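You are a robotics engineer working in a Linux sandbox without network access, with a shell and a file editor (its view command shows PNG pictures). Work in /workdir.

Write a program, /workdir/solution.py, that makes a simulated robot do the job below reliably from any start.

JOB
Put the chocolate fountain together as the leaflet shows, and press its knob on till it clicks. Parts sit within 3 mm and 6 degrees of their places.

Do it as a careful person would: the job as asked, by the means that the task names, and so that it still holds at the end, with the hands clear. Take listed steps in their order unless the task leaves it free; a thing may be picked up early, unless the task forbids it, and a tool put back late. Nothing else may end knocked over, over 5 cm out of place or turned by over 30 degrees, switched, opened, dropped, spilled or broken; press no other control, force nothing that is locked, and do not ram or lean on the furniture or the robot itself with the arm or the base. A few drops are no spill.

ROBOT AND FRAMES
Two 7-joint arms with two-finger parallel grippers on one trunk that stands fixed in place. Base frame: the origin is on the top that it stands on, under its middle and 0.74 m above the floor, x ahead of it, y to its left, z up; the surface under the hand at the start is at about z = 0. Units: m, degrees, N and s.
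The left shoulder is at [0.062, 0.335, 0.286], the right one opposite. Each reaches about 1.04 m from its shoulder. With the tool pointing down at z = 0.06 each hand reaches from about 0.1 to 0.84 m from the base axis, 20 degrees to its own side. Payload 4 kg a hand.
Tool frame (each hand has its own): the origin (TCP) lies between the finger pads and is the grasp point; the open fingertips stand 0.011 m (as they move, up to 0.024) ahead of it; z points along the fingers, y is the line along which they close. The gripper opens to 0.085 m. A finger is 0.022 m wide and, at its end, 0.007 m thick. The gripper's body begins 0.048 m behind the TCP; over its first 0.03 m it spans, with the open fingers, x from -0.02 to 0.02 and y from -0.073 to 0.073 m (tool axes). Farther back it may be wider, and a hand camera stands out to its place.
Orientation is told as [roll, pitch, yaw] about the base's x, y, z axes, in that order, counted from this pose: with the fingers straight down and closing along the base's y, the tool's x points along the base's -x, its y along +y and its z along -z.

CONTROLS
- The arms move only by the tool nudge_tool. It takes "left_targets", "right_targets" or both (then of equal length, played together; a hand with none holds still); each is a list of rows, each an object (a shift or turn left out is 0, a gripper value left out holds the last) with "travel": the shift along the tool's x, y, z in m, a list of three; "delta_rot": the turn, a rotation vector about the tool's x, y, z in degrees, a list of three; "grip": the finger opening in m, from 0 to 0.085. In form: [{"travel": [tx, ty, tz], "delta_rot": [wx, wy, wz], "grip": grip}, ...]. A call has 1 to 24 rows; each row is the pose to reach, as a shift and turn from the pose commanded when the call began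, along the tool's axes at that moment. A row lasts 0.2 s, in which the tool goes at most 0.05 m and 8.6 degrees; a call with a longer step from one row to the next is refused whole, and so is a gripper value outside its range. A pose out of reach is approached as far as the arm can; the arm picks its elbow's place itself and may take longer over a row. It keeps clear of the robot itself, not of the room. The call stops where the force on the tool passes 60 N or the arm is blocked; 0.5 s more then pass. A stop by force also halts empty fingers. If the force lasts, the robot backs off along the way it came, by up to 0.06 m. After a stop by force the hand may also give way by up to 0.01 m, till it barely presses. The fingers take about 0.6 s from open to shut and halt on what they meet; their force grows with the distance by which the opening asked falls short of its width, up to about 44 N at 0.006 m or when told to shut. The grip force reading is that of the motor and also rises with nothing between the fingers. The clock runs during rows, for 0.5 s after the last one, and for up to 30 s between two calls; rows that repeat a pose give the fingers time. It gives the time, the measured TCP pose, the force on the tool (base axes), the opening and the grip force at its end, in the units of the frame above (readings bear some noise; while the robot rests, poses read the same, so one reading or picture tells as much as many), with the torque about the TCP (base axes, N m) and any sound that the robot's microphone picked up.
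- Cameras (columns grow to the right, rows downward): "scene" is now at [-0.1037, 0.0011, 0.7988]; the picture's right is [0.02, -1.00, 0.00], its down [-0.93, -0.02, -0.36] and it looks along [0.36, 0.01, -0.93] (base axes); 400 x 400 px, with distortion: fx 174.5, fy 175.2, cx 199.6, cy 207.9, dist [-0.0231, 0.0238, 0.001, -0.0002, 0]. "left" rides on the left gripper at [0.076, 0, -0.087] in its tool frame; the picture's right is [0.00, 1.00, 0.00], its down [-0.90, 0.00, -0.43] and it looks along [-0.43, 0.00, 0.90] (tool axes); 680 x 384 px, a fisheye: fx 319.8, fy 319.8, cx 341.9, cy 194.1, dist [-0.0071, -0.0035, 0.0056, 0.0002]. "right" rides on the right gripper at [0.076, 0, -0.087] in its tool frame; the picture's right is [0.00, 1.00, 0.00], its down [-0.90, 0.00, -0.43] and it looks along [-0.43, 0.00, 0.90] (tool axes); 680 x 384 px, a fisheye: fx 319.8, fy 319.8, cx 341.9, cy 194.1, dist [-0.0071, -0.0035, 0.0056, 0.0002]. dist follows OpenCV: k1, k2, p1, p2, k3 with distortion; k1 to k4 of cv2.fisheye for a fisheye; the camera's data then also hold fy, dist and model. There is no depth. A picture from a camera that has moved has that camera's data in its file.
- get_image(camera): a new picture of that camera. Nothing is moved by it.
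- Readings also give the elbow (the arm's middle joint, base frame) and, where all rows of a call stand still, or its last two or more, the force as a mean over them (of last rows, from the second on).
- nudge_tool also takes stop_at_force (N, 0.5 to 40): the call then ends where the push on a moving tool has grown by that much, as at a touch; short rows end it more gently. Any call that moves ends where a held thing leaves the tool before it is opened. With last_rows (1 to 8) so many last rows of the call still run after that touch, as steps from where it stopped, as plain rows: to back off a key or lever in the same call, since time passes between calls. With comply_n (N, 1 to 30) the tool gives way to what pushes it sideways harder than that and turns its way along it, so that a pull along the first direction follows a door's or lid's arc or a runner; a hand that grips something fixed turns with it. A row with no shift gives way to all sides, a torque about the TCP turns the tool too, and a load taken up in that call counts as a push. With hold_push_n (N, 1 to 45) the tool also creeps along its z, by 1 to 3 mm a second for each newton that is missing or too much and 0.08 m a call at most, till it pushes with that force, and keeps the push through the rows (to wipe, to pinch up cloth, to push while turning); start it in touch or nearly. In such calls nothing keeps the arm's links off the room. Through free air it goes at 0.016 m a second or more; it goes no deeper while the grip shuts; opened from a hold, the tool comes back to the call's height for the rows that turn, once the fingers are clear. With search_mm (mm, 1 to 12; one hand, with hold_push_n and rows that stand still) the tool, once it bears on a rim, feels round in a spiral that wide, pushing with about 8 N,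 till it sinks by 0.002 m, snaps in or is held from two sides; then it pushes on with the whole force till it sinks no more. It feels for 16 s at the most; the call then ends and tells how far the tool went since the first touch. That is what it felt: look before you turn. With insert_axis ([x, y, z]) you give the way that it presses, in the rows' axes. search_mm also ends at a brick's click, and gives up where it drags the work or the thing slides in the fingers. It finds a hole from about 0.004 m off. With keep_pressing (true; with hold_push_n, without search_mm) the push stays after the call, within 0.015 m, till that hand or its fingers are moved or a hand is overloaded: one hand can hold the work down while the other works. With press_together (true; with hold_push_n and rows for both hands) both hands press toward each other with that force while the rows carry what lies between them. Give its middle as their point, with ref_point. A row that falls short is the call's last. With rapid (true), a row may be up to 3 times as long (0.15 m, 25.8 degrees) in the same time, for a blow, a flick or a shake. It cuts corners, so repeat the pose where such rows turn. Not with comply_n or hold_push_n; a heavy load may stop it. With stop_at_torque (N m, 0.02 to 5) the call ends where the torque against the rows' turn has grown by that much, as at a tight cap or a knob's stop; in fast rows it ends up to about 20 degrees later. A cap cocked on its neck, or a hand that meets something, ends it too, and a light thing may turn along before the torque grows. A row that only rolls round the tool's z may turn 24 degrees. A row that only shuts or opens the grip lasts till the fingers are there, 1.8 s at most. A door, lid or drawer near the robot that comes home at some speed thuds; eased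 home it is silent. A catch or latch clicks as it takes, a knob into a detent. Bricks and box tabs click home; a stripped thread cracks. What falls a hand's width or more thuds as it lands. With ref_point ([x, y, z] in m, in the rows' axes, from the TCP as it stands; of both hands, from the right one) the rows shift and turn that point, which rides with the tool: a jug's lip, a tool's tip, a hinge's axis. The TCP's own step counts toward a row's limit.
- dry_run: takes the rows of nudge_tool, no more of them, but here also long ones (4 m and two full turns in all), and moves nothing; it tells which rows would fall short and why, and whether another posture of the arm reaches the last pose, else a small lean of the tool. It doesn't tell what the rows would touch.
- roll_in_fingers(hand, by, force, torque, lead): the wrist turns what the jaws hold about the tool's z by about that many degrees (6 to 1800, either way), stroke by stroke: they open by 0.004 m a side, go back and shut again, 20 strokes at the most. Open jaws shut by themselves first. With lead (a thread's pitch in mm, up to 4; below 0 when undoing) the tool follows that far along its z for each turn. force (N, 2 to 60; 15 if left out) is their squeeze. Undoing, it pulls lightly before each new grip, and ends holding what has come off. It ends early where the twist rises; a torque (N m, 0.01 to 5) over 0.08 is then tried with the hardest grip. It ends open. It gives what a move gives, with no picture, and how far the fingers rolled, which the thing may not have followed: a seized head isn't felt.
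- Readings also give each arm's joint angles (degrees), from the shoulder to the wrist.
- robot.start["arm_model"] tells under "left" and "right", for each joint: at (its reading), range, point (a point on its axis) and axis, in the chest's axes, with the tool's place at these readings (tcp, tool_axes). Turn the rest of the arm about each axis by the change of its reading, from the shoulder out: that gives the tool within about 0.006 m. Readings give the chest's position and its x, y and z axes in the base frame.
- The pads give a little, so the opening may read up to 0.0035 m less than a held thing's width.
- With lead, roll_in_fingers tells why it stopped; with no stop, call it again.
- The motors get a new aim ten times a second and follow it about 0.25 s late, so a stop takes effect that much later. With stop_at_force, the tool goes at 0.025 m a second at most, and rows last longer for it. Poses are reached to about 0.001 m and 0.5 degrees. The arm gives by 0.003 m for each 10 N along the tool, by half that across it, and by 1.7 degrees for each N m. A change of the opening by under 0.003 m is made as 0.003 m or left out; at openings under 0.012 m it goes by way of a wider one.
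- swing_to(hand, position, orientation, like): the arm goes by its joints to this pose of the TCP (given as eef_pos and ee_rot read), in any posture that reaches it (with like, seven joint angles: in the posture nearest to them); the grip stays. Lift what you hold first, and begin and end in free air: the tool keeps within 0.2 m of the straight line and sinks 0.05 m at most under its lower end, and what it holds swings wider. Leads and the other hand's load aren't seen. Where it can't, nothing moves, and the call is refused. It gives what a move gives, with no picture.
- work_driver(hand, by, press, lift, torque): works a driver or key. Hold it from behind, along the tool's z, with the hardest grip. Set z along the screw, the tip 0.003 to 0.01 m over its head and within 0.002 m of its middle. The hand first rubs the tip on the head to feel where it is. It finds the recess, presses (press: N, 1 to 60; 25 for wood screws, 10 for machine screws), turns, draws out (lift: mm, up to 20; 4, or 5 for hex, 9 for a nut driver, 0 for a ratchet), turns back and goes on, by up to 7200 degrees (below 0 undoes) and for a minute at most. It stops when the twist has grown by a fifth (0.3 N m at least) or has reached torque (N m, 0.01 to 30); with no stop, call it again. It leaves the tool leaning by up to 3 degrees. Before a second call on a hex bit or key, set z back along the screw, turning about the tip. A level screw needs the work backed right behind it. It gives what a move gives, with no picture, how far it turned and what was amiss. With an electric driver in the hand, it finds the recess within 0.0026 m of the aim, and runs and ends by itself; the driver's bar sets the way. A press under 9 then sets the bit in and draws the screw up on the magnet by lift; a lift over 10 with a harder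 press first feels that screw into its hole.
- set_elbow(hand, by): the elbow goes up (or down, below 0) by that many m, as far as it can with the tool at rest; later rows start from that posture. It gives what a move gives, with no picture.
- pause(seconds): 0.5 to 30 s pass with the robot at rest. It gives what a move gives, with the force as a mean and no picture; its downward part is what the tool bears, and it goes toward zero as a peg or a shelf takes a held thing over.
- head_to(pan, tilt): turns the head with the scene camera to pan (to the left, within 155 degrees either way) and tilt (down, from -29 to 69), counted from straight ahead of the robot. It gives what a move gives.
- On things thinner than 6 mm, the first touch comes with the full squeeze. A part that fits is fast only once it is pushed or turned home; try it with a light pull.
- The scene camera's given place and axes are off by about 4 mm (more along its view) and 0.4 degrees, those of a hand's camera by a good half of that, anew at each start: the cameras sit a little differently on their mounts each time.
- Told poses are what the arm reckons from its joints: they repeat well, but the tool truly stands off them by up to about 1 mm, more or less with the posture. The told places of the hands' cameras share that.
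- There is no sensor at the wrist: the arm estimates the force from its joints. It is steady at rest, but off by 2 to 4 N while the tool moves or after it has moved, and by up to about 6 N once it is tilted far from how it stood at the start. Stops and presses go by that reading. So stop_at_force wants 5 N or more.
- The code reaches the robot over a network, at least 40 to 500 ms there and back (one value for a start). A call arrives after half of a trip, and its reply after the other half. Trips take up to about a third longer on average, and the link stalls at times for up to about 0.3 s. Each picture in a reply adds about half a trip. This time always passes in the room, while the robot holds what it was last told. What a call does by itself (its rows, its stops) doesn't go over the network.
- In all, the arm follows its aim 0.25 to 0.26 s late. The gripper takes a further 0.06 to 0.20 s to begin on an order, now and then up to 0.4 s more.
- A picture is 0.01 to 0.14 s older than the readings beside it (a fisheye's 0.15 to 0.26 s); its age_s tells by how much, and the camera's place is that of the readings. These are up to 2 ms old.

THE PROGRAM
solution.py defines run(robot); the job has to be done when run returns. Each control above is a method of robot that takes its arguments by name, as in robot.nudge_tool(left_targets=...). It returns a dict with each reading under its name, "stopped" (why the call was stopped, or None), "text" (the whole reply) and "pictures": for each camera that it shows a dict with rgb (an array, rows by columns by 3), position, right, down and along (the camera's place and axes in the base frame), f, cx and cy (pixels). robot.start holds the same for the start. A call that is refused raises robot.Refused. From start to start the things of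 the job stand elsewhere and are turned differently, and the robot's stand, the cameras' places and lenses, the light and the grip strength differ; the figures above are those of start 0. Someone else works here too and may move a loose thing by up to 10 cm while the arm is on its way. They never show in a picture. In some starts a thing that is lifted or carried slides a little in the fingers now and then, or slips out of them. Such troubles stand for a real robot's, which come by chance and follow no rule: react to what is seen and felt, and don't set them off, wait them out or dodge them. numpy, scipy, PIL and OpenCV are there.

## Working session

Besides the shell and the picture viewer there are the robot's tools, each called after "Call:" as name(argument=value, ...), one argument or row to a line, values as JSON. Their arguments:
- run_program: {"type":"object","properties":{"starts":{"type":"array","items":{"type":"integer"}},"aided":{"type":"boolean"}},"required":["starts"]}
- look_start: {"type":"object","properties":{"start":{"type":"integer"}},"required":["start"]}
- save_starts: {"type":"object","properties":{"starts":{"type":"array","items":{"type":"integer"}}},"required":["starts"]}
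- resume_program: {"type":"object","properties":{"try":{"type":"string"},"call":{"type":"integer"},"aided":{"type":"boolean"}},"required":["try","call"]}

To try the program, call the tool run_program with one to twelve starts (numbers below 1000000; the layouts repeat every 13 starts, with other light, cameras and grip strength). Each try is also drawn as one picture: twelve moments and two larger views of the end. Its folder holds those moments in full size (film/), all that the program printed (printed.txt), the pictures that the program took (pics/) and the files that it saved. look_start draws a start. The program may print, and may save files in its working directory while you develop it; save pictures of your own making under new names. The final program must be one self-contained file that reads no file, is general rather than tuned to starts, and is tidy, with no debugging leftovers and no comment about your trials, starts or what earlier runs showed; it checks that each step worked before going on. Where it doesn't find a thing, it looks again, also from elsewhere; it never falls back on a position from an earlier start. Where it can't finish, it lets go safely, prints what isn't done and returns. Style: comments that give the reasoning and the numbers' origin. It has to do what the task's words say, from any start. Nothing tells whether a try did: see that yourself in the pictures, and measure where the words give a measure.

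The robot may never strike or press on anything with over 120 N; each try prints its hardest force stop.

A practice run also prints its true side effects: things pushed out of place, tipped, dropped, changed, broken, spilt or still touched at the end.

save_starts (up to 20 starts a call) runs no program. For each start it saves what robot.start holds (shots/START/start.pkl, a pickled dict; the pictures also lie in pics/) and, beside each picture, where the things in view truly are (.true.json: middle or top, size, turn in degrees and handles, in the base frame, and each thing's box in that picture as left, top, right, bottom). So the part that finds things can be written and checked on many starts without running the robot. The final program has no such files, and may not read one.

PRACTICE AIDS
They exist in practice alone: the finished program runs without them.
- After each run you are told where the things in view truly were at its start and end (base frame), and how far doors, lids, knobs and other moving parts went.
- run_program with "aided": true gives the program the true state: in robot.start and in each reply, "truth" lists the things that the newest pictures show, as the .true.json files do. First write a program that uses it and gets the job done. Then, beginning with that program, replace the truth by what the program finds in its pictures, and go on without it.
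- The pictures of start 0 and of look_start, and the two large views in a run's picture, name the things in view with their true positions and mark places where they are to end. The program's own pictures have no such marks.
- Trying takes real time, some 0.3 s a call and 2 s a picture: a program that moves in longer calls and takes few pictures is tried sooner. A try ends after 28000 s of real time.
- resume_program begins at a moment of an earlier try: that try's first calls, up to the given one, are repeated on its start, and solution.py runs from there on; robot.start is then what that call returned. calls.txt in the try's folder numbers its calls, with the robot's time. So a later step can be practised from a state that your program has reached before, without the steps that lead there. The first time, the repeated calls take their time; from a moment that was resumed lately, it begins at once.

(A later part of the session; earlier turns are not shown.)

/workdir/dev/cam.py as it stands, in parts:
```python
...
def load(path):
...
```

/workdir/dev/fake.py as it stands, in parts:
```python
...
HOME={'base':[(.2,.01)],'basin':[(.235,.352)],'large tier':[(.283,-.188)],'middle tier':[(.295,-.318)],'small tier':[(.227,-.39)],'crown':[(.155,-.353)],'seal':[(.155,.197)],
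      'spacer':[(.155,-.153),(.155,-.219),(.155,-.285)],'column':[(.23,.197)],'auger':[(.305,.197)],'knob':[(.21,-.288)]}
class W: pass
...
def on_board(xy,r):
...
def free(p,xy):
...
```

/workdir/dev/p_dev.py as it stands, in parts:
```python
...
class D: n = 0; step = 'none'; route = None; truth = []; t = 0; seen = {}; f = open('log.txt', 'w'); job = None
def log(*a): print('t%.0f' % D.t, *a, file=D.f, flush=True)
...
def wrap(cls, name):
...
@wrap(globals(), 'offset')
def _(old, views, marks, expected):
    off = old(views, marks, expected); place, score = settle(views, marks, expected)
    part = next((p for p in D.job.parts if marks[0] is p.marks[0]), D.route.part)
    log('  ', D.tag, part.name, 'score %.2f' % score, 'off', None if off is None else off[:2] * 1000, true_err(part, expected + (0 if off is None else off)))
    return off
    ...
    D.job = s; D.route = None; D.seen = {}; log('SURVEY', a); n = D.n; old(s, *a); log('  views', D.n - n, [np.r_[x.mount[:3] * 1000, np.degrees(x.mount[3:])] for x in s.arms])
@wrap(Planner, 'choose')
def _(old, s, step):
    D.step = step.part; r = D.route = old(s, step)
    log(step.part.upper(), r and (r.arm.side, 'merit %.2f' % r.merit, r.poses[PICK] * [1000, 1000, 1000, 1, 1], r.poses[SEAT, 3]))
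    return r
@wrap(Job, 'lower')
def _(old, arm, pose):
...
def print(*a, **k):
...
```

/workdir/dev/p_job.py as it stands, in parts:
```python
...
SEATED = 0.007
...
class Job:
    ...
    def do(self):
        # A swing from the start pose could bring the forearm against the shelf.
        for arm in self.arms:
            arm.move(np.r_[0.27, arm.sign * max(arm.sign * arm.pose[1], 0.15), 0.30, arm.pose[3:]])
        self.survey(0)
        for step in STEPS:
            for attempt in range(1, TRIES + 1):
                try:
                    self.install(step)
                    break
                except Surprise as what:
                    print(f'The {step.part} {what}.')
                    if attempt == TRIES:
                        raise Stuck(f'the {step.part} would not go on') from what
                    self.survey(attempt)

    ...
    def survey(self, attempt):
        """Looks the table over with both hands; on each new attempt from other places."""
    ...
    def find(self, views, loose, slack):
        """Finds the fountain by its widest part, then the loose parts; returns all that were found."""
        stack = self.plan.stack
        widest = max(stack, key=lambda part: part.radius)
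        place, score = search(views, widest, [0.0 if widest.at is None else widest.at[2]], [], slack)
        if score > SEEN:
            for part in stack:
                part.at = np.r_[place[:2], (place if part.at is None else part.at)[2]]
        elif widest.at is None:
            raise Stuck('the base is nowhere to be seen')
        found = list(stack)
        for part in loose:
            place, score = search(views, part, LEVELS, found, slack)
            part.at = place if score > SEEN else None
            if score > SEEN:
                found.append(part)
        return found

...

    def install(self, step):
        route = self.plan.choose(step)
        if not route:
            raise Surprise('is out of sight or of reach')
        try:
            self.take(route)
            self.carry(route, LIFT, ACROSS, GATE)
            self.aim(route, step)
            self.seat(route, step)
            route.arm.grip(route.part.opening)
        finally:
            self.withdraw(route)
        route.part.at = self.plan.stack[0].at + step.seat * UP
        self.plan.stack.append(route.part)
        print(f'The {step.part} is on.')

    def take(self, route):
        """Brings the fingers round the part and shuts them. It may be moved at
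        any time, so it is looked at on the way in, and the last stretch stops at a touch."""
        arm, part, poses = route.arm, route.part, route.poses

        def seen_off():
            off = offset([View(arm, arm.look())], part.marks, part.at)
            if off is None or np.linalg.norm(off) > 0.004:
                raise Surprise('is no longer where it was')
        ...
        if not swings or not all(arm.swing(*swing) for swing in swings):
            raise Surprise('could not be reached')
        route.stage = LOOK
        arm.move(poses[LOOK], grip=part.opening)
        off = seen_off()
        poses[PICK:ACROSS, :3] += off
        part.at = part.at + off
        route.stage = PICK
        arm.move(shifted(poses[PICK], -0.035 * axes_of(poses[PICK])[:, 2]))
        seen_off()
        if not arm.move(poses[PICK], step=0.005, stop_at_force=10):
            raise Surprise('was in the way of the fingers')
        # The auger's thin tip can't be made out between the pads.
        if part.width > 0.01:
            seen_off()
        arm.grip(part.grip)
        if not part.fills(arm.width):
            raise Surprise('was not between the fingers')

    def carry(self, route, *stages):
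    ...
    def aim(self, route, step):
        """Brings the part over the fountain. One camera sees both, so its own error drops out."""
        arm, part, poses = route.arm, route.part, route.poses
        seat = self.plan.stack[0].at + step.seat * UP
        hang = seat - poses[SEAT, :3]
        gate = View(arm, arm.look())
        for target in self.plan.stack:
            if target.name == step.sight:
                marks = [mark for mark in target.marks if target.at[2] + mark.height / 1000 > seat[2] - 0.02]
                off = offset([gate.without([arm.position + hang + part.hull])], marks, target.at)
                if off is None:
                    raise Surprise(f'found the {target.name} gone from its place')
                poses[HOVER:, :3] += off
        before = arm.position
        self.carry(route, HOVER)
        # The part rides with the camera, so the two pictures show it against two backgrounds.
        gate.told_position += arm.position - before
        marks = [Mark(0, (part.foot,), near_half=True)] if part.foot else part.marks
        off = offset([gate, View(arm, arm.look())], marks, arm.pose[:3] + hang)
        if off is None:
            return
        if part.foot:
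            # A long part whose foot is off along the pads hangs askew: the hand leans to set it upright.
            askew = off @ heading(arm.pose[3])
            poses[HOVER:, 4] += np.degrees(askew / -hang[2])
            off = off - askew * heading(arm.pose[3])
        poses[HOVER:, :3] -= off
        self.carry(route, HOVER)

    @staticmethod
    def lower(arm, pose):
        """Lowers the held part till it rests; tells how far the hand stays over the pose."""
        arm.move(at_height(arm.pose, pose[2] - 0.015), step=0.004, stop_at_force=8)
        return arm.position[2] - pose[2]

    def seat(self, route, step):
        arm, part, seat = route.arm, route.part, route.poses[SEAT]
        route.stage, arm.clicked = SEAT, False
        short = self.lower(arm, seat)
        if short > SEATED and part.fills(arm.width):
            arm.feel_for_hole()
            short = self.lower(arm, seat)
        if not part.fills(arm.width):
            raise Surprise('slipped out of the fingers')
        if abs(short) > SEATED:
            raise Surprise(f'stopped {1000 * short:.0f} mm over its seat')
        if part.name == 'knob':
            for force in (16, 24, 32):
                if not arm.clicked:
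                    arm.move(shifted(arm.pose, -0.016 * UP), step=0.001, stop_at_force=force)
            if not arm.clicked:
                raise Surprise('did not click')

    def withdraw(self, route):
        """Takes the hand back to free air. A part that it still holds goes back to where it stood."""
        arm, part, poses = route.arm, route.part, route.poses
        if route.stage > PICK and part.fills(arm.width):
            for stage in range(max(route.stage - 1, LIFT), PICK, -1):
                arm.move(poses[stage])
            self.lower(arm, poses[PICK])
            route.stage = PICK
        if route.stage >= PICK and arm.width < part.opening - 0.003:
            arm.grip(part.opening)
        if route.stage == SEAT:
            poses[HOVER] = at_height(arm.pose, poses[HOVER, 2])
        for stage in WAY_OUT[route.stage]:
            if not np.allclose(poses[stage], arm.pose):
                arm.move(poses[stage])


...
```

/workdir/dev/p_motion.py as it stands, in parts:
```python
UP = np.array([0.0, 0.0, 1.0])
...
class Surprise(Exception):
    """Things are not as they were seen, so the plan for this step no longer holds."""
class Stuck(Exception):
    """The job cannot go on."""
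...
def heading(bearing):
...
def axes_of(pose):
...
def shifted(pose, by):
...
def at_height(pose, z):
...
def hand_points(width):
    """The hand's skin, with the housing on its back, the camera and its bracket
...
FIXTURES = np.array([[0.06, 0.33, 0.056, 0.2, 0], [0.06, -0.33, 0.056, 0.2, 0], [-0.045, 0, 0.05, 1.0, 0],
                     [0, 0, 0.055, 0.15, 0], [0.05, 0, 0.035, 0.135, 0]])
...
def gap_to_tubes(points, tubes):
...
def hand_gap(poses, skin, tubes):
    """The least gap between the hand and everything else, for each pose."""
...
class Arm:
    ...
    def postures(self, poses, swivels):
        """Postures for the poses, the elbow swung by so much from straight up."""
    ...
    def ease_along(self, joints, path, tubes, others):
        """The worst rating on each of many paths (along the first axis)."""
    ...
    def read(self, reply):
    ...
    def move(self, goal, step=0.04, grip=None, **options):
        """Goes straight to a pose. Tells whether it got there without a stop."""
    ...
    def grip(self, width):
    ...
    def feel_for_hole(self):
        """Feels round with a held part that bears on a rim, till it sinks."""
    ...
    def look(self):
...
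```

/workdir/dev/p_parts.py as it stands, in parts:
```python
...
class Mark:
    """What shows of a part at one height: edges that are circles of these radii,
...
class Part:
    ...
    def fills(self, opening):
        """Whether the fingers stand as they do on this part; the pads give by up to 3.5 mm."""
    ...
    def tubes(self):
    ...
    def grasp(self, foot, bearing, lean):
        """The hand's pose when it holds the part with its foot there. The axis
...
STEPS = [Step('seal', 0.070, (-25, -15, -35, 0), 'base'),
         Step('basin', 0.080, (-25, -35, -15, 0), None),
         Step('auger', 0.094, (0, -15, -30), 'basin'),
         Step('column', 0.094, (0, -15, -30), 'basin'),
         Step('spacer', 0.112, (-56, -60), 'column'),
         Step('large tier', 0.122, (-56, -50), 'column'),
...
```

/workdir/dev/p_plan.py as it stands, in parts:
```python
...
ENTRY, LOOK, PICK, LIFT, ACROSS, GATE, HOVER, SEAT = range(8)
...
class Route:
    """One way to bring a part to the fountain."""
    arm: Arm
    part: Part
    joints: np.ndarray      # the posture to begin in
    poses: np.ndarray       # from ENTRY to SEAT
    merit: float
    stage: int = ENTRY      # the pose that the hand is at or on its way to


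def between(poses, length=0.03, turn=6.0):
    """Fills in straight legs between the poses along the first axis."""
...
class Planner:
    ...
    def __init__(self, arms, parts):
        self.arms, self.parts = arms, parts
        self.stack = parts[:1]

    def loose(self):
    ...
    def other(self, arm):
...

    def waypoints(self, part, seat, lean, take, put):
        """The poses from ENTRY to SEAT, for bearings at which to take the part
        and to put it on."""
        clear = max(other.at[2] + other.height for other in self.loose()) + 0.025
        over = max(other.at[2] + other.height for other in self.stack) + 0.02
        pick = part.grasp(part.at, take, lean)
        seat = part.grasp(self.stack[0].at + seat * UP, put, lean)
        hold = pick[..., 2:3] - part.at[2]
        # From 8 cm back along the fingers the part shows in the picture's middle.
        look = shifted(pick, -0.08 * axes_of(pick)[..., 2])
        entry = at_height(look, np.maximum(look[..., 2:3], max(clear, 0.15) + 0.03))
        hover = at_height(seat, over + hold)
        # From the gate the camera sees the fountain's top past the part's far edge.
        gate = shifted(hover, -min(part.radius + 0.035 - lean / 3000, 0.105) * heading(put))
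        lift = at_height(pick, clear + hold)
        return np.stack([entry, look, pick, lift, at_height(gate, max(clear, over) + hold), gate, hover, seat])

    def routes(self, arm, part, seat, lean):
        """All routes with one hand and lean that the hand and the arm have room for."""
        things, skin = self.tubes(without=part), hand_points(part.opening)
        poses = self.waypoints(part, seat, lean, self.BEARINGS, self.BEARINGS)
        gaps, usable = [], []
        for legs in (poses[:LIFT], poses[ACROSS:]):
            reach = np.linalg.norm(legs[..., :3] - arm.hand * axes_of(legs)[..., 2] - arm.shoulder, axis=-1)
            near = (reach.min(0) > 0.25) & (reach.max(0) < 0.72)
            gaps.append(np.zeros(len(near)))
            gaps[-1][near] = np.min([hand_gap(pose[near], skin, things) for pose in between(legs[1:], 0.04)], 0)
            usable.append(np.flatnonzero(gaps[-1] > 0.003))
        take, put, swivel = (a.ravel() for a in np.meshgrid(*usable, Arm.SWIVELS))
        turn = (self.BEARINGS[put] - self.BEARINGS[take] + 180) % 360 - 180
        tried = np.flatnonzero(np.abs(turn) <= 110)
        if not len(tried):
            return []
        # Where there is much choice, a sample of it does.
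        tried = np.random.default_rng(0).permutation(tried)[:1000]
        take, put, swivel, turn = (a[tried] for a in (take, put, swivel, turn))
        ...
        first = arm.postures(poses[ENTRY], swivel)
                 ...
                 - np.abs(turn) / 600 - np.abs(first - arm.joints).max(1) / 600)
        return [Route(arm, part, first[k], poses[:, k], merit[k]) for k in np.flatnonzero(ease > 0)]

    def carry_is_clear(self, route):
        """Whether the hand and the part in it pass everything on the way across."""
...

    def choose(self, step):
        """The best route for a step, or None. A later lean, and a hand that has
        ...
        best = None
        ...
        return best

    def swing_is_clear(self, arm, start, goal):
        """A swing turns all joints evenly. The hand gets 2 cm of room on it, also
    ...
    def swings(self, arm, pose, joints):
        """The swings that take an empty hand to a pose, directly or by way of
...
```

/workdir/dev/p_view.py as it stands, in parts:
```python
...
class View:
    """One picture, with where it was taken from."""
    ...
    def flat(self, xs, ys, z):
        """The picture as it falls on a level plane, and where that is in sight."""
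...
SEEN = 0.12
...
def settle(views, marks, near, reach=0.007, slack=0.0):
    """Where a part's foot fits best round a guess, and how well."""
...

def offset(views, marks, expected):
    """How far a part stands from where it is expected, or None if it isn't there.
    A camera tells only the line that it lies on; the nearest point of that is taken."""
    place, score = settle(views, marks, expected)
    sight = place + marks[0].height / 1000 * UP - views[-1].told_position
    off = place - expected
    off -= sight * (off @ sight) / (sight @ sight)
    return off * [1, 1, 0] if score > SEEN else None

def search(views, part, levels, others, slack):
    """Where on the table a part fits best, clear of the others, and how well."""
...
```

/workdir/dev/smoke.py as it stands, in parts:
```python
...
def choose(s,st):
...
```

```bash
cd /workdir; python3 - <<'E'
s=open('dev/p_view.py').read()
s=s.replace('''def offset(views, marks, expected):''','''def offset(views, marks, expected, reach=0.007, least=SEEN):''').replace('''    place, score = settle(views, marks, expected)
    sight''','''    place, score = settle(views, marks, expected, reach)
    sight''').replace("if score > SEEN else None","if score > least else None")
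open('dev/p_view.py','w').write(s)
s=open('dev/p_dev.py').read()
s=s.replace('''def _(old, views, marks, expected):
    off = old(views, marks, expected); place, score = settle(views, marks, expected)''','''def _(old, views, marks, expected, reach=0.007, **k):
    off = old(views, marks, expected, reach, **k); place, score = settle(views, marks, expected, reach)''')
open('dev/p_dev.py','w').write(s)
s=open('dev/p_plan.py').read()
s=s.replace('''        gate = shifted(hover, -min(part.radius + 0.035 - lean / 3000, 0.105) * heading(put))
''','''        # A long part's foot shows best against the table beside the basin.
        gate = shifted(hover, -(0.105 if part.foot else min(part.radius + 0.035 - lean / 3000, 0.105)) * heading(put))
''')
open('dev/p_plan.py','w').write(s)
s=open('dev/p_job.py').read()
a=s.index("        place, score = search(views, widest"); b=s.index("        found = list(stack)")
s=s[:a]+'''        place, score = search(views, widest, [0.0 if widest.at is None else widest.at[2]], [], slack)
        if widest.at is None and score < SEEN:
            raise Stuck('the base is nowhere to be seen')
        # The more is built on it, the less of it shows, so a known place is given up only for a far better one.
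        if len(stack) == 1 or score > 1.5 * settle(views, widest.marks, widest.at, 0.002, slack)[1]:
            for part in stack:
                part.at = np.r_[place[:2], (place if part.at is None else part.at)[2]]
'''+s[b:]
s=s.replace('''            self.aim(route, step)
            self.seat(route, step)
            route.arm.grip(route.part.opening)
''','''            self.put_on(route, step)
''')
s=s.replace('''        arm.move(shifted(poses[PICK], -0.035 * axes_of(poses[PICK])[:, 2]))
        seen_off()
        if not arm.move(poses[PICK], step=0.005, stop_at_force=10):
            raise Surprise('was in the way of the fingers')
        # The auger's thin tip can't be made out between the pads.
        if part.width > 0.01:
            seen_off()
''','''        for back, options in ((0.035, {}), (0.0, {'step': 0.005, 'stop_at_force': 10})):
            if not arm.move(shifted(poses[PICK], -back * axes_of(poses[PICK])[:, 2]), **options):
                raise Surprise('was in the way of the fingers')
            # The auger's thin tip can't be made out close to the pads.
            if part.width > 0.01:
                seen_off()
''')
s=s.replace('''        marks = [Mark(0, (part.foot,), near_half=True)] if part.foot else part.marks
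        off = offset([gate, View(arm, arm.look())], marks, arm.pose[:3] + hang)
        if off is None:
            return
''','''        views = [gate, View(arm, arm.look())]
        if part.foot:
            # The auger's flights look much like its foot and score up to 0.35.
            off = offset(views, [Mark(0, (part.foot,), near_half=True)], arm.pose[:3] + hang, 0.015, least=0.35)
        else:
            off = offset(views, part.marks, arm.pose[:3] + hang)
        if off is None:
            return
''')
a=s.index("    @staticmethod\n    def lower"); b=s.index("    def withdraw")
s=s[:a]+'''    @staticmethod
    def lower(arm, pose):
        """Lowers the held part till it rests; tells how far the hand stays over the pose."""
        arm.move(at_height(arm.pose, pose[2] - 0.015), step=0.004, stop_at_force=8)
        return arm.position[2] - pose[2]

    def set_down(self, route, stage):
        """Lowers the part, feeling for the hole if it catches; tells whether it came to rest at the right height."""
        arm, part = route.arm, route.part
        route.stage = stage
        short = self.lower(arm, route.poses[stage])
        if short > SEATED and part.fills(arm.width):
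            arm.feel_for_hole()
            short = self.lower(arm, route.poses[stage])
        return abs(short) < SEATED and part.fills(arm.width)

    @staticmethod
    def press(arm):
        """Presses the knob on, no harder than it takes; tells whether it has clicked."""
        for force in (16, 24, 32):
            if not arm.clicked:
                arm.move(shifted(arm.pose, -0.016 * UP), step=0.001, stop_at_force=force)
        return arm.clicked

    def put_on(self, route, step):
        arm, poses = route.arm, route.poses
        planned = poses.copy()
        for _ in range(3):
            poses[:], arm.clicked = planned, False
            self.aim(route, step)
            home = self.set_down(route, SEAT) and (step.part != 'knob' or self.press(arm))
            poses[HOVER] = at_height(arm.pose, poses[HOVER, 2])
            if home:
                arm.grip(route.part.opening)
                return
            self.carry(route, HOVER, GATE)
        raise Surprise('would not go home')

'''+s[b:]
s=s.replace('''            self.lower(arm, poses[PICK])
            route.stage = PICK
''','''            self.set_down(route, PICK)
''').replace('''        if route.stage == SEAT:
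            poses[HOVER] = at_height(arm.pose, poses[HOVER, 2])
''','')
open('dev/p_job.py','w').write(s)
E
cat > dev/mc.py <<'E'
# single-step feasibility of the planner for moved (m) and dropped (d) parts
exec(open('dev/fake.py').read().split("if __name__")[0])
import builtins; print=builtins.print
def setup(k,rng):
    class R: start=pickle.load(open('shots/0/start.pkl','rb'))
    job=Job(R); home={k:list(v) for k,v in HOME.items()}
    for p in job.parts: p.at=np.r_[home[p.name].pop(0),0 if p.name=='base' else .01]
    job.parts[0].at[:2]=rng.uniform([.185,-.008],[.225,.028]); W.job=job
    for a in job.arms: a.joints=a.parked
    for st in STEPS[:k]:
        c=[p for p in job.plan.loose() if p.name==st.part]; p=c[rng.integers(len(c))]; p.at=job.parts[0].at+st.seat*UP; job.plan.stack.append(p)
    W.true={p:p.at for p in job.parts}
    c=[p for p in job.plan.loose() if p.name==STEPS[k].part]
    return job,c[rng.integers(len(c))]
def sample(seed):
    rng=np.random.default_rng(seed); k=[0,1,4,5,6,7,8,9,10,11][seed%10]; mode='md'[seed//10%2]; job,p=setup(k,rng)
    for _ in range(1000):
        if mode=='m':
            xy=p.at[:2]+rng.uniform(.02,.1)*heading(rng.uniform(0,360))[:2]; ok=on_board(xy,p.radius*.6)
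        else:
            xy=p.at[:2]+rng.uniform(0,1)*(job.parts[0].at-p.at)[:2]+rng.normal(0,.025,2); ok=on_board(xy,p.radius*.3) or not on_board(xy,-p.radius*.7)
        if ok and free(p,xy) and gap_to_tubes(np.r_[xy,0],FIXTURES)>p.radius: break
    p.at=np.r_[xy,.01*on_board(xy,0)]
    if k in (4,6) and mode=='d' and rng.random()<.5:   # the other spacers are used first, so test this one as the last
        job,q=setup(8,rng); q.at=p.at; p=q; k=8
    return job,p,k,mode
if __name__=='__main__':
    n=0
    for seed in range(int(sys.argv[1]),int(sys.argv[2])):
        job,p,k,mode=sample(seed); t=time.time(); r=job.plan.choose(STEPS[k]); n+=1
        if not r: print(seed,mode,k,p.name,p.at,'base',job.parts[0].at[:2],'%.0fs'%(time.time()-t),flush=True)
    print('done',n)
E
dev/build.sh head motion parts plan view job dev; export OMP_NUM_THREADS=1 OPENBLAS_NUM_THREADS=1; python3 dev/smoke.py 2>&1 | tail -3; (python3 dev/mc.py 0 120 > /tmp/m0.txt 2>&1 &);  timeout 500 python3 dev/mc.py 120 240; sleep 15; cat /tmp/m0.txt
```

```text
1150 solution.py
calls ok 68
120 m 0 seal [0.171 0.242 0.01 ] base [ 0.219 -0.006] 4s
0 m 0 seal [0.178 0.199 0.01 ] base [0.21  0.002] 3s
Traceback (most recent call last):
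  File "/workdir/dev/mc.py", line 30, in <module>
    job,p,k,mode=sample(seed); t=time.time(); r=job.plan.choose(STEPS[k]); n+=1
                                                ~~~~~~~~~~~~~~~^^^^^^^^^^
  File "<string>", line 64, in choose
AttributeError: type object 'W' has no attribute 'worst'Traceback (most recent call last):
  File "/workdir/dev/mc.py", line 30, in <module>
    job,p,k,mode=sample(seed); t=time.time(); r=job.plan.choose(STEPS[k]); n+=1
                                                ~~~~~~~~~~~~~~~^^^^^^^^^^
  File "<string>", line 64, in choose
AttributeError: type object 'W' has no attribute 'worst'
```

```bash
cd /workdir; sed -i 's/^import builtins; print=builtins.print/import builtins; print=builtins.print; Planner.choose=_choose/' dev/mc.py; export OMP_NUM_THREADS=1 OPENBLAS_NUM_THREADS=1; (python3 dev/mc.py 0 120 > /tmp/m0.txt 2>&1 &);  timeout 540 python3 dev/mc.py 120 240; sleep 15; cat /tmp/m0.txt
```

```text
120 m 0 seal [0.171 0.242 0.01 ] base [ 0.219 -0.006] 6s
132 d 8 spacer [ 0.15  -0.088  0.   ] base [0.224 0.027] 3s
140 m 0 seal [0.166 0.253 0.01 ] base [0.212 0.014] 2s
160 m 0 seal [0.184 0.242 0.01 ] base [0.207 0.013] 5s
193 d 5 large tier [ 0.248 -0.165  0.01 ] base [0.205 0.001] 2s
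213 d 5 large tier [ 0.257 -0.152  0.01 ] base [0.211 0.017] 2s
232 d 8 spacer [ 0.152 -0.098  0.   ] base [0.21  0.005] 2s
done 120
0 m 0 seal [0.178 0.199 0.01 ] base [0.21  0.002] 3s
18 d 10 crown [ 0.138 -0.281  0.01 ] base [0.201 0.018] 6s
20 m 0 seal [0.183 0.195 0.01 ] base [0.196 0.009] 3s
34 d 8 spacer [ 0.158 -0.103  0.   ] base [0.212 0.015] 3s
43 m 5 large tier [ 0.247 -0.168  0.01 ] base [ 0.211 -0.006] 3s
45 m 7 middle tier [ 0.319 -0.397  0.01 ] base [0.208 0.011] 7s
46 m 8 spacer [ 0.23  -0.252  0.01 ] base [ 0.221 -0.005] 6s
56 d 8 spacer [ 0.184 -0.132  0.01 ] base [ 0.214 -0.007] 4s
60 m 0 seal [0.179 0.196 0.01 ] base [ 0.198 -0.007] 3s
76 d 8 spacer [ 0.154 -0.078  0.   ] base [0.217 0.027] 2s
93 d 5 large tier [ 0.324 -0.164  0.01 ] base [0.224 0.012] 1s
100 m 0 seal [0.134 0.293 0.01 ] base [0.218 0.013] 2s
114 d 8 spacer [ 0.184 -0.131  0.01 ] base [ 0.191 -0.008] 2s
```

```bash
cd /workdir; cat > dev/mc2.py <<'E'
exec(open('dev/mc.py').read().split("if __name__")[0])
for seed in map(int,sys.argv[1:]):
    job,p,k,mode=sample(seed); pl=job.plan; out=[]
    for extra in (.016,.008):
      things,skin=pl.tubes(without=p),hand_points(p.width+extra); res=[]
      for arm in job.arms:
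        for lean in (-60,-45,-30,-15,0,15,30):
            P=pl.waypoints(p,.1,lean,pl.BEARINGS,pl.BEARINGS)[:ACROSS]
            gap=np.min([hand_gap(q,skin,things) for q in between(P[1:],.04)],0); ok=np.flatnonzero(gap>.001)
            if not len(ok): continue
            b,sw=(a.ravel() for a in np.meshgrid(ok,Arm.SWIVELS)); Q=P[:,b]
            e=arm.ease_along(arm.postures(Q[0],sw),between(Q,.04,8.),things,pl.other(arm).parked_outline)
            if (e>0).any(): res.append('%s%d:%d/%.0f'%(arm.side[0],lean,len(set(b[e>0])),1000*gap[b[e>0]].max()))
      out.append(' '.join(res))
    print(seed,p.name,p.at[:2],'\n   ',out[0],'\n   ',out[1],flush=True)
E
export OMP_NUM_THREADS=1 OPENBLAS_NUM_THREADS=1; (python3 dev/mc2.py 120 140 160 0 20 60 100 132 193 > /tmp/m0.txt 2>&1 &);  timeout 540 python3 dev/mc2.py 18 34 43 45 46 56 76 93 114; sleep 10; cat /tmp/m0.txt
```

```text
Traceback (most recent call last):
  File "/workdir/dev/mc2.py", line 1, in <module>
    exec(open('dev/mc.py').read().split("if __name__")[0])
    ~~~~^^^^^^^^^^^^^^^^^^^^^^^^^^^^^^^^^^^^^^^^^^^^^^^^^^
  File "<string>", line 2
    exec(open('dev/fake.py').read().split("
                                          ^
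SyntaxError: unterminated string literal (detected at line 2)Traceback (most recent call last):
  File "/workdir/dev/mc2.py", line 1, in <module>
    exec(open('dev/mc.py').read().split("if __name__")[0])
    ~~~~^^^^^^^^^^^^^^^^^^^^^^^^^^^^^^^^^^^^^^^^^^^^^^^^^^
  File "<string>", line 2
    exec(open('dev/fake.py').read().split("
                                          ^
SyntaxError: unterminated string literal (detected at line 2)
```

```bash
cd /workdir; sed -i '1s/.*/exec(open("dev\/mc.py").read().split("\\nif __name__")[0])/' dev/mc2.py; export OMP_NUM_THREADS=1 OPENBLAS_NUM_THREADS=1; (python3 dev/mc2.py 120 140 160 0 20 60 100 132 193 > /tmp/m0.txt 2>&1 &);  timeout 540 python3 dev/mc2.py 18 34 43 45 46 56 76 93 114; sleep 10; cat /tmp/m0.txt
```

```text
18 crown [ 0.138 -0.281] 
    l-60:1/5 l-45:7/19 l30:7/22 r-60:2/5 r-45:8/19 
    l-60:1/7 l-45:7/19 l30:7/20 r-60:2/7 r-45:8/19
34 spacer [ 0.158 -0.103] 
    l-60:2/8 l-45:1/7 l-30:1/7 l-15:8/6 l0:6/2 l15:8/15 l30:1/7 r-60:1/3 
    l-60:2/9 l-45:1/9 l-30:1/9 l-15:8/6 l0:6/2 l15:8/15 l30:1/9 r-60:1/6
43 large tier [ 0.247 -0.168] 
    l-30:6/42 l-15:29/42 l0:36/27 l15:21/40 l30:6/25 r-60:4/10 r-45:4/35 r-30:9/44 r-15:18/42 r0:36/27 r15:10/40 r30:9/35 
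    l-30:6/42 l-15:29/42 l0:36/27 l15:21/40 l30:6/25 r-60:4/10 r-45:4/35 r-30:9/43 r-15:18/42 r0:36/27 r15:10/40 r30:9/35
45 middle tier [ 0.319 -0.397] 
    l-60:4/11 l-45:5/12 l-30:4/17 l30:4/17 r-60:2/8 r-45:2/11 r-30:12/17 r-15:24/40 r0:36/45 r15:17/32 r30:3/11 
    l-60:4/13 l-45:5/14 l-30:6/16 l30:4/16 r-60:2/8 r-45:2/14 r-30:14/17 r-15:24/40 r0:36/44 r15:17/32 r30:3/11
46 spacer [ 0.23  -0.252] 
    l-45:3/20 l-30:8/28 l-15:11/29 l0:22/29 l15:11/29 l30:8/28 r-45:4/20 r-30:8/28 r-15:7/29 r15:7/29 r30:8/28 
    l-45:3/19 l-30:8/25 l-15:11/26 l0:22/26 l15:11/26 l30:8/25 r-45:4/19 r-30:8/25 r-15:7/26 r15:7/26 r30:8/25
56 spacer [ 0.184 -0.132] 
    l-60:1/1 l-45:1/2 l-15:7/11 l0:6/6 l15:7/23 r-60:3/7 r-45:1/3 
    l-60:1/4 l-45:1/5 l-30:1/1 l-15:7/11 l0:6/6 l15:7/23 l30:1/1 r-60:3/8 r-45:1/5
76 spacer [ 0.154 -0.078] 
    l-60:1/9 l-30:3/8 l-15:8/1 l0:1/1 l15:8/15 l30:3/8 r0:1/1 
    l-60:1/9 l-30:3/8 l-15:7/1 l0:1/1 l15:7/15 l30:3/8 r0:1/1
93 large tier [ 0.324 -0.164] 
    l-60:1/14 l-45:2/14 l-30:9/41 l-15:36/39 l0:36/45 l15:26/39 l30:6/41 r-60:1/3 r-45:1/3 r-30:5/9 r-15:30/33 r0:36/45 r15:20/29 r30:1/6 
    l-60:1/14 l-45:2/14 l-30:9/41 l-15:36/38 l0:36/45 l15:26/38 l30:6/41 r-60:1/3 r-45:1/3 r-30:5/9 r-15:30/33 r0:36/45 r15:20/29 r30:1/7
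114 spacer [ 0.184 -0.131] 
    l-30:1/3 l-15:8/8 l0:2/2 l15:8/23 l30:1/3 r-60:2/8 r-45:1/3 
    l-30:1/4 l-15:8/8 l0:2/2 l15:8/23 l30:1/4 r-60:2/8 r-45:2/4
120 seal [0.171 0.242] 
    r-30:1/5 r0:6/9 r30:1/5 
    r-30:1/7 r0:9/9 r30:1/7
140 seal [0.166 0.253] 
     
    
160 seal [0.184 0.242] 
    r-30:1/2 r0:5/8 r30:1/2 
    r-30:1/2 r0:5/8 r30:1/2
0 seal [0.178 0.199] 
    r-15:1/3 r30:1/20 
    r-15:1/4 r30:1/18
20 seal [0.183 0.195] 
    r30:1/19 
    r30:1/17
60 seal [0.179 0.196] 
    r-15:1/2 r30:1/21 
    r-15:1/2 r30:1/19
```

```bash
cd /workdir; python3 - <<'E'
s=open('dev/p_plan.py').read()
s=s.replace('''    """One way to bring a part to the fountain."""
    arm: Arm
    part: Part
''','''    """One way to bring a part to a goal."""
    arm: Arm
    part: Part
    goal: np.ndarray        # where the part's foot is to end
''')
s=s.replace('''        self.stack = parts[:1]
''','''        self.stack = parts[:1]      # the fountain so far
        self.spots = []             # flat places to put a part down on
''')
a=s.index("    def waypoints"); b=s.index("    def routes")
s=s[:a]+'''    def waypoints(self, part, goal, lean, take, put):
        """The poses from ENTRY to SEAT, for bearings at which to take the part
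        and to put it down."""
        clear = max(other.at[2] + other.height for other in self.loose()) + 0.025
        over, aside = clear, 0.0
        if np.allclose(goal[:2], self.stack[0].at[:2]):
            over = max(other.at[2] + other.height for other in self.stack) + 0.02
            # From the gate the camera sees the fountain's top past the part's far
            # edge, and a long part's foot against the table beside the basin.
            aside = 0.105 if part.foot else min(part.radius + 0.035 - lean / 3000, 0.105)
        pick, seat = part.grasp(part.at, take, lean), part.grasp(goal, put, lean)
        hold = pick[..., 2:3] - part.at[2]
        # From 8 cm back along the fingers the part shows in the picture's middle.
        look = shifted(pick, -0.08 * axes_of(pick)[..., 2])
        entry = at_height(look, np.maximum(look[..., 2:3], max(clear, 0.15) + 0.03))
        hover = at_height(seat, over + hold)
        gate = shifted(hover, -aside * heading(put))
        lift = at_height(pick, clear + hold)
        return np.stack([entry, look, pick, lift, at_height(gate, max(clear, over) + hold), gate, hover, seat])

'''+s[b:]
s=s.replace("def routes(self, arm, part, seat, lean)","def routes(self, arm, part, goal, lean)").replace("self.waypoints(part, seat,","self.waypoints(part, goal,").replace("Route(arm, part, first[k]","Route(arm, part, goal, first[k]")
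a=s.index("    def choose"); b=s.index("    def swing_is_clear")
s=s[:a]+'''    def best_route(self, parts, goal, leans):
        """The best route for one of the parts, or None. A later lean, and a hand
        that has to reach across the fountain, are second choices."""
        choices = [(0.15 * rank + 0.3 * (arm.sign * part.at[1] < 0), arm, part, lean)
                   for rank, lean in enumerate(leans) for arm in self.arms for part in parts]
        best = None
        for penalty, arm, part, lean in sorted(choices, key=lambda choice: choice[0]):
            if best and best.merit > 2.6 - penalty:
                break
            routes = sorted(self.routes(arm, part, goal, lean), key=lambda route: -route.merit)
            route = next((route for route in routes[:30] if self.carry_is_clear(route)
                          and self.swings(arm, route.poses[ENTRY], route.joints)), None)
            if route:
                route.merit -= penalty
                best = route if not best or route.merit > best.merit else best
        return best

    def choose(self, step):
        parts = [part for part in self.loose() if part.name == step.part]
        return self.best_route(parts, self.stack[0].at + step.seat * UP, step.leans)

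    def detour(self, step):
        """For a part that the hand can't take the way that the step needs: a route,
        with any lean, to a free spot from where it can."""
        for part in [part for part in self.loose() if part.name == step.part]:
            place, others = part.at, self.tubes(without=part)
            for spot in sorted(self.spots, key=lambda spot: np.linalg.norm(spot - place))[:6]:
                part.at = spot
                suits = gap_to_tubes(spot, others) > part.radius + 0.008 and self.choose(step)
                part.at = place
                route = self.best_route([part], spot, (0, -15, 15, -30, 30, -45, -60)) if suits else None
                if route:
                    return route
        return None

'''+s[b:]
open('dev/p_plan.py','w').write(s)
s=open('dev/p_job.py').read()
a=s.index("    def install"); b=s.index("    def take")
s=s[:a]+'''    def install(self, step):
        route = self.plan.choose(step)
        if not route:
            self.bring(self.plan.detour(step), self.put_down)
            route = self.plan.choose(step)
        self.bring(route, lambda route: self.put_on(route, step))
        self.plan.stack.append(route.part)
        print(f'The {step.part} is on.')

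    def bring(self, route, put):
        if not route:
            raise Surprise('is out of sight or of reach')
        try:
            self.take(route)
            self.carry(route, LIFT, ACROSS, GATE)
            put(route)
            route.arm.grip(route.part.opening)
        finally:
            self.withdraw(route)
        route.part.at = route.goal

'''+s[b:]
s=s.replace('''            if home:
                arm.grip(route.part.opening)
                return
''','''            if home:
                return
''')
s=s.replace('''    def withdraw''','''    def put_down(self, route):
        route.stage = SEAT
        self.lower(route.arm, route.poses[SEAT])

    def withdraw''')
s=s.replace('''        seat = self.plan.stack[0].at + step.seat * UP
        hang = seat - poses[SEAT, :3]
''','''        hang = route.goal - poses[SEAT, :3]
''').replace("> seat[2] - 0.02]","> route.goal[2] - 0.02]")
s=s.replace('''        self.survey(0)
''','''        self.survey(0)
        # Where a part has stood, other than on a peg, the table is flat.
        self.plan.spots = [part.at for part in self.plan.loose() if not part.foot]
''')
open('dev/p_job.py','w').write(s)
s=open('dev/mc.py').read()
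s=s.replace("    for a in job.arms: a.joints=a.parked\n","    for a in job.arms: a.joints=a.parked\n    job.plan.spots=[p.at for p in job.plan.loose() if not p.foot]\n")
s=s.replace("for seed in range(int(sys.argv[1]),int(sys.argv[2])):","for seed in (range(int(sys.argv[1]),int(sys.argv[2])) if len(sys.argv)==3 else map(int,sys.argv[1:])):")
s=s.replace("        if not r: print(seed,","        if not r: d=job.plan.detour(STEPS[k]); print(seed,'NONE' if not d else ('detour',d.arm.side,d.goal[:2],d.poses[PICK][3:]),")
open('dev/mc.py','w').write(s)
s=open('dev/p_dev.py').read()
s=s.replace('''@wrap(Planner, 'choose')
def _(old, s, step):
    D.step = step.part; r = D.route = old(s, step)
    log(step.part.upper(), r and (r.arm.side, 'merit %.2f' % r.merit, r.poses[PICK] * [1000, 1000, 1000, 1, 1], r.poses[SEAT, 3]))
    return r
''','''@wrap(Job, 'bring')
def _(old, s, r, *a):
    D.route = r
    if r: D.step = r.part.name; log(D.step.upper(), r.arm.side, 'merit %.2f' % r.merit, r.poses[PICK] * [1000, 1000, 1000, 1, 1], r.poses[SEAT, 3:], 'to', r.goal * 1000)
    return old(s, r, *a)
''')
open('dev/p_dev.py','w').write(s)
E
export OMP_NUM_THREADS=1 OPENBLAS_NUM_THREADS=1; (python3 dev/mc.py 120 140 160 0 20 60 100 132 193 213 > /tmp/m0.txt 2>&1 &);  timeout 540 python3 dev/mc.py 18 34 43 45 46 56 76 93 114 232; sleep 10; cat /tmp/m0.txt
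```

```text
18 NONE d 10 crown [ 0.138 -0.281  0.01 ] base [0.201 0.018] 27s
34 NONE d 8 spacer [ 0.158 -0.103  0.   ] base [0.212 0.015] 37s
43 ('detour', 'right', array([ 0.283, -0.188]), array([170., -15.])) m 5 large tier [ 0.247 -0.168  0.01 ] base [ 0.211 -0.006] 5s
45 ('detour', 'right', array([ 0.295, -0.318]), array([140., -15.])) m 7 middle tier [ 0.319 -0.397  0.01 ] base [0.208 0.011] 10s
46 ('detour', 'right', array([ 0.155, -0.219]), array([210., -30.])) m 8 spacer [ 0.23  -0.252  0.01 ] base [ 0.221 -0.005] 9s
56 NONE d 8 spacer [ 0.184 -0.132  0.01 ] base [ 0.214 -0.007] 45s
76 NONE d 8 spacer [ 0.154 -0.078  0.   ] base [0.217 0.027] 31s
93 ('detour', 'right', array([ 0.283, -0.188]), array([140.,   0.])) d 5 large tier [ 0.324 -0.164  0.01 ] base [0.224 0.012] 6s
114 NONE d 8 spacer [ 0.184 -0.131  0.01 ] base [ 0.191 -0.008] 46s
232 NONE d 8 spacer [ 0.152 -0.098  0.   ] base [0.21  0.005] 29s
done 10
120 ('detour', 'right', array([0.155, 0.197]), array([220.,  30.])) m 0 seal [0.171 0.242 0.01 ] base [ 0.219 -0.006] 16s
140 NONE m 0 seal [0.166 0.253 0.01 ] base [0.212 0.014] 12s
160 NONE m 0 seal [0.184 0.242 0.01 ] base [0.207 0.013] 16s
0 ('detour', 'right', array([0.155, 0.197]), array([200.,  30.])) m 0 seal [0.178 0.199 0.01 ] base [0.21  0.002] 13s
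20 ('detour', 'right', array([0.155, 0.197]), array([200.,  30.])) m 0 seal [0.183 0.195 0.01 ] base [0.196 0.009] 13s
60 ('detour', 'right', array([0.155, 0.197]), array([200.,  30.])) m 0 seal [0.179 0.196 0.01 ] base [ 0.198 -0.007] 14s
100 NONE m 0 seal [0.134 0.293 0.01 ] base [0.218 0.013] 12s
132 NONE d 8 spacer [ 0.15  -0.088  0.   ] base [0.224 0.027] 33s
193 ('detour', 'right', array([ 0.283, -0.188]), array([180., -15.])) d 5 large tier [ 0.248 -0.165  0.01 ] base [0.205 0.001] 5s
213 ('detour', 'right', array([ 0.283, -0.188]), array([140.,   0.])) d 5 large tier [ 0.257 -0.152  0.01 ] base [0.211 0.017] 4s
done 10
```

```bash
cd /workdir; ls; ls dev; wc -l dev/p_*.py
```

```text
__pycache__
dev
pics
runs
shots
solution.py
start0
ba.py
base0.py
base1.py
build.sh
cal0.pkl
cam.py
cfit.py
fake.py
kin.py
mc.py
mc2.py
mont.py
mounts.pkl
mounts2.pkl
mounts3.pkl
mounts4.pkl
mounts9.pkl
old_plan0.py
old_view_ban.py
old_view_rapid.py
p_dev.py
p_head.py
p_job.py
p_job0.py
p_motion.py
p_parts.py
p_plan.py
p_truth.py
p_view.py
pr.sh
pred.py
room.py
rz.py
shots.py
smoke.py
sol_010.py
st.py
t1.py
t2.py
t3.py
t4.py
t5.py
t6.py
v1.py
v10.py
v11.py
v12.py
v13.py
v14.py
v15.py
v16.py
v17.py
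v18.py
v19.py
v2.py
v20.py
v21.py
v22.py
v23.py
v3.py
v4.py
v5.py
v6.py
v7.py
v8.py
v9.py
vt.py
   74 dev/p_dev.py
    9 dev/p_head.py
  252 dev/p_job.py
  119 dev/p_job0.py
  342 dev/p_motion.py
  115 dev/p_parts.py
  170 dev/p_plan.py
   37 dev/p_truth.py
  220 dev/p_view.py
 1338 total
```

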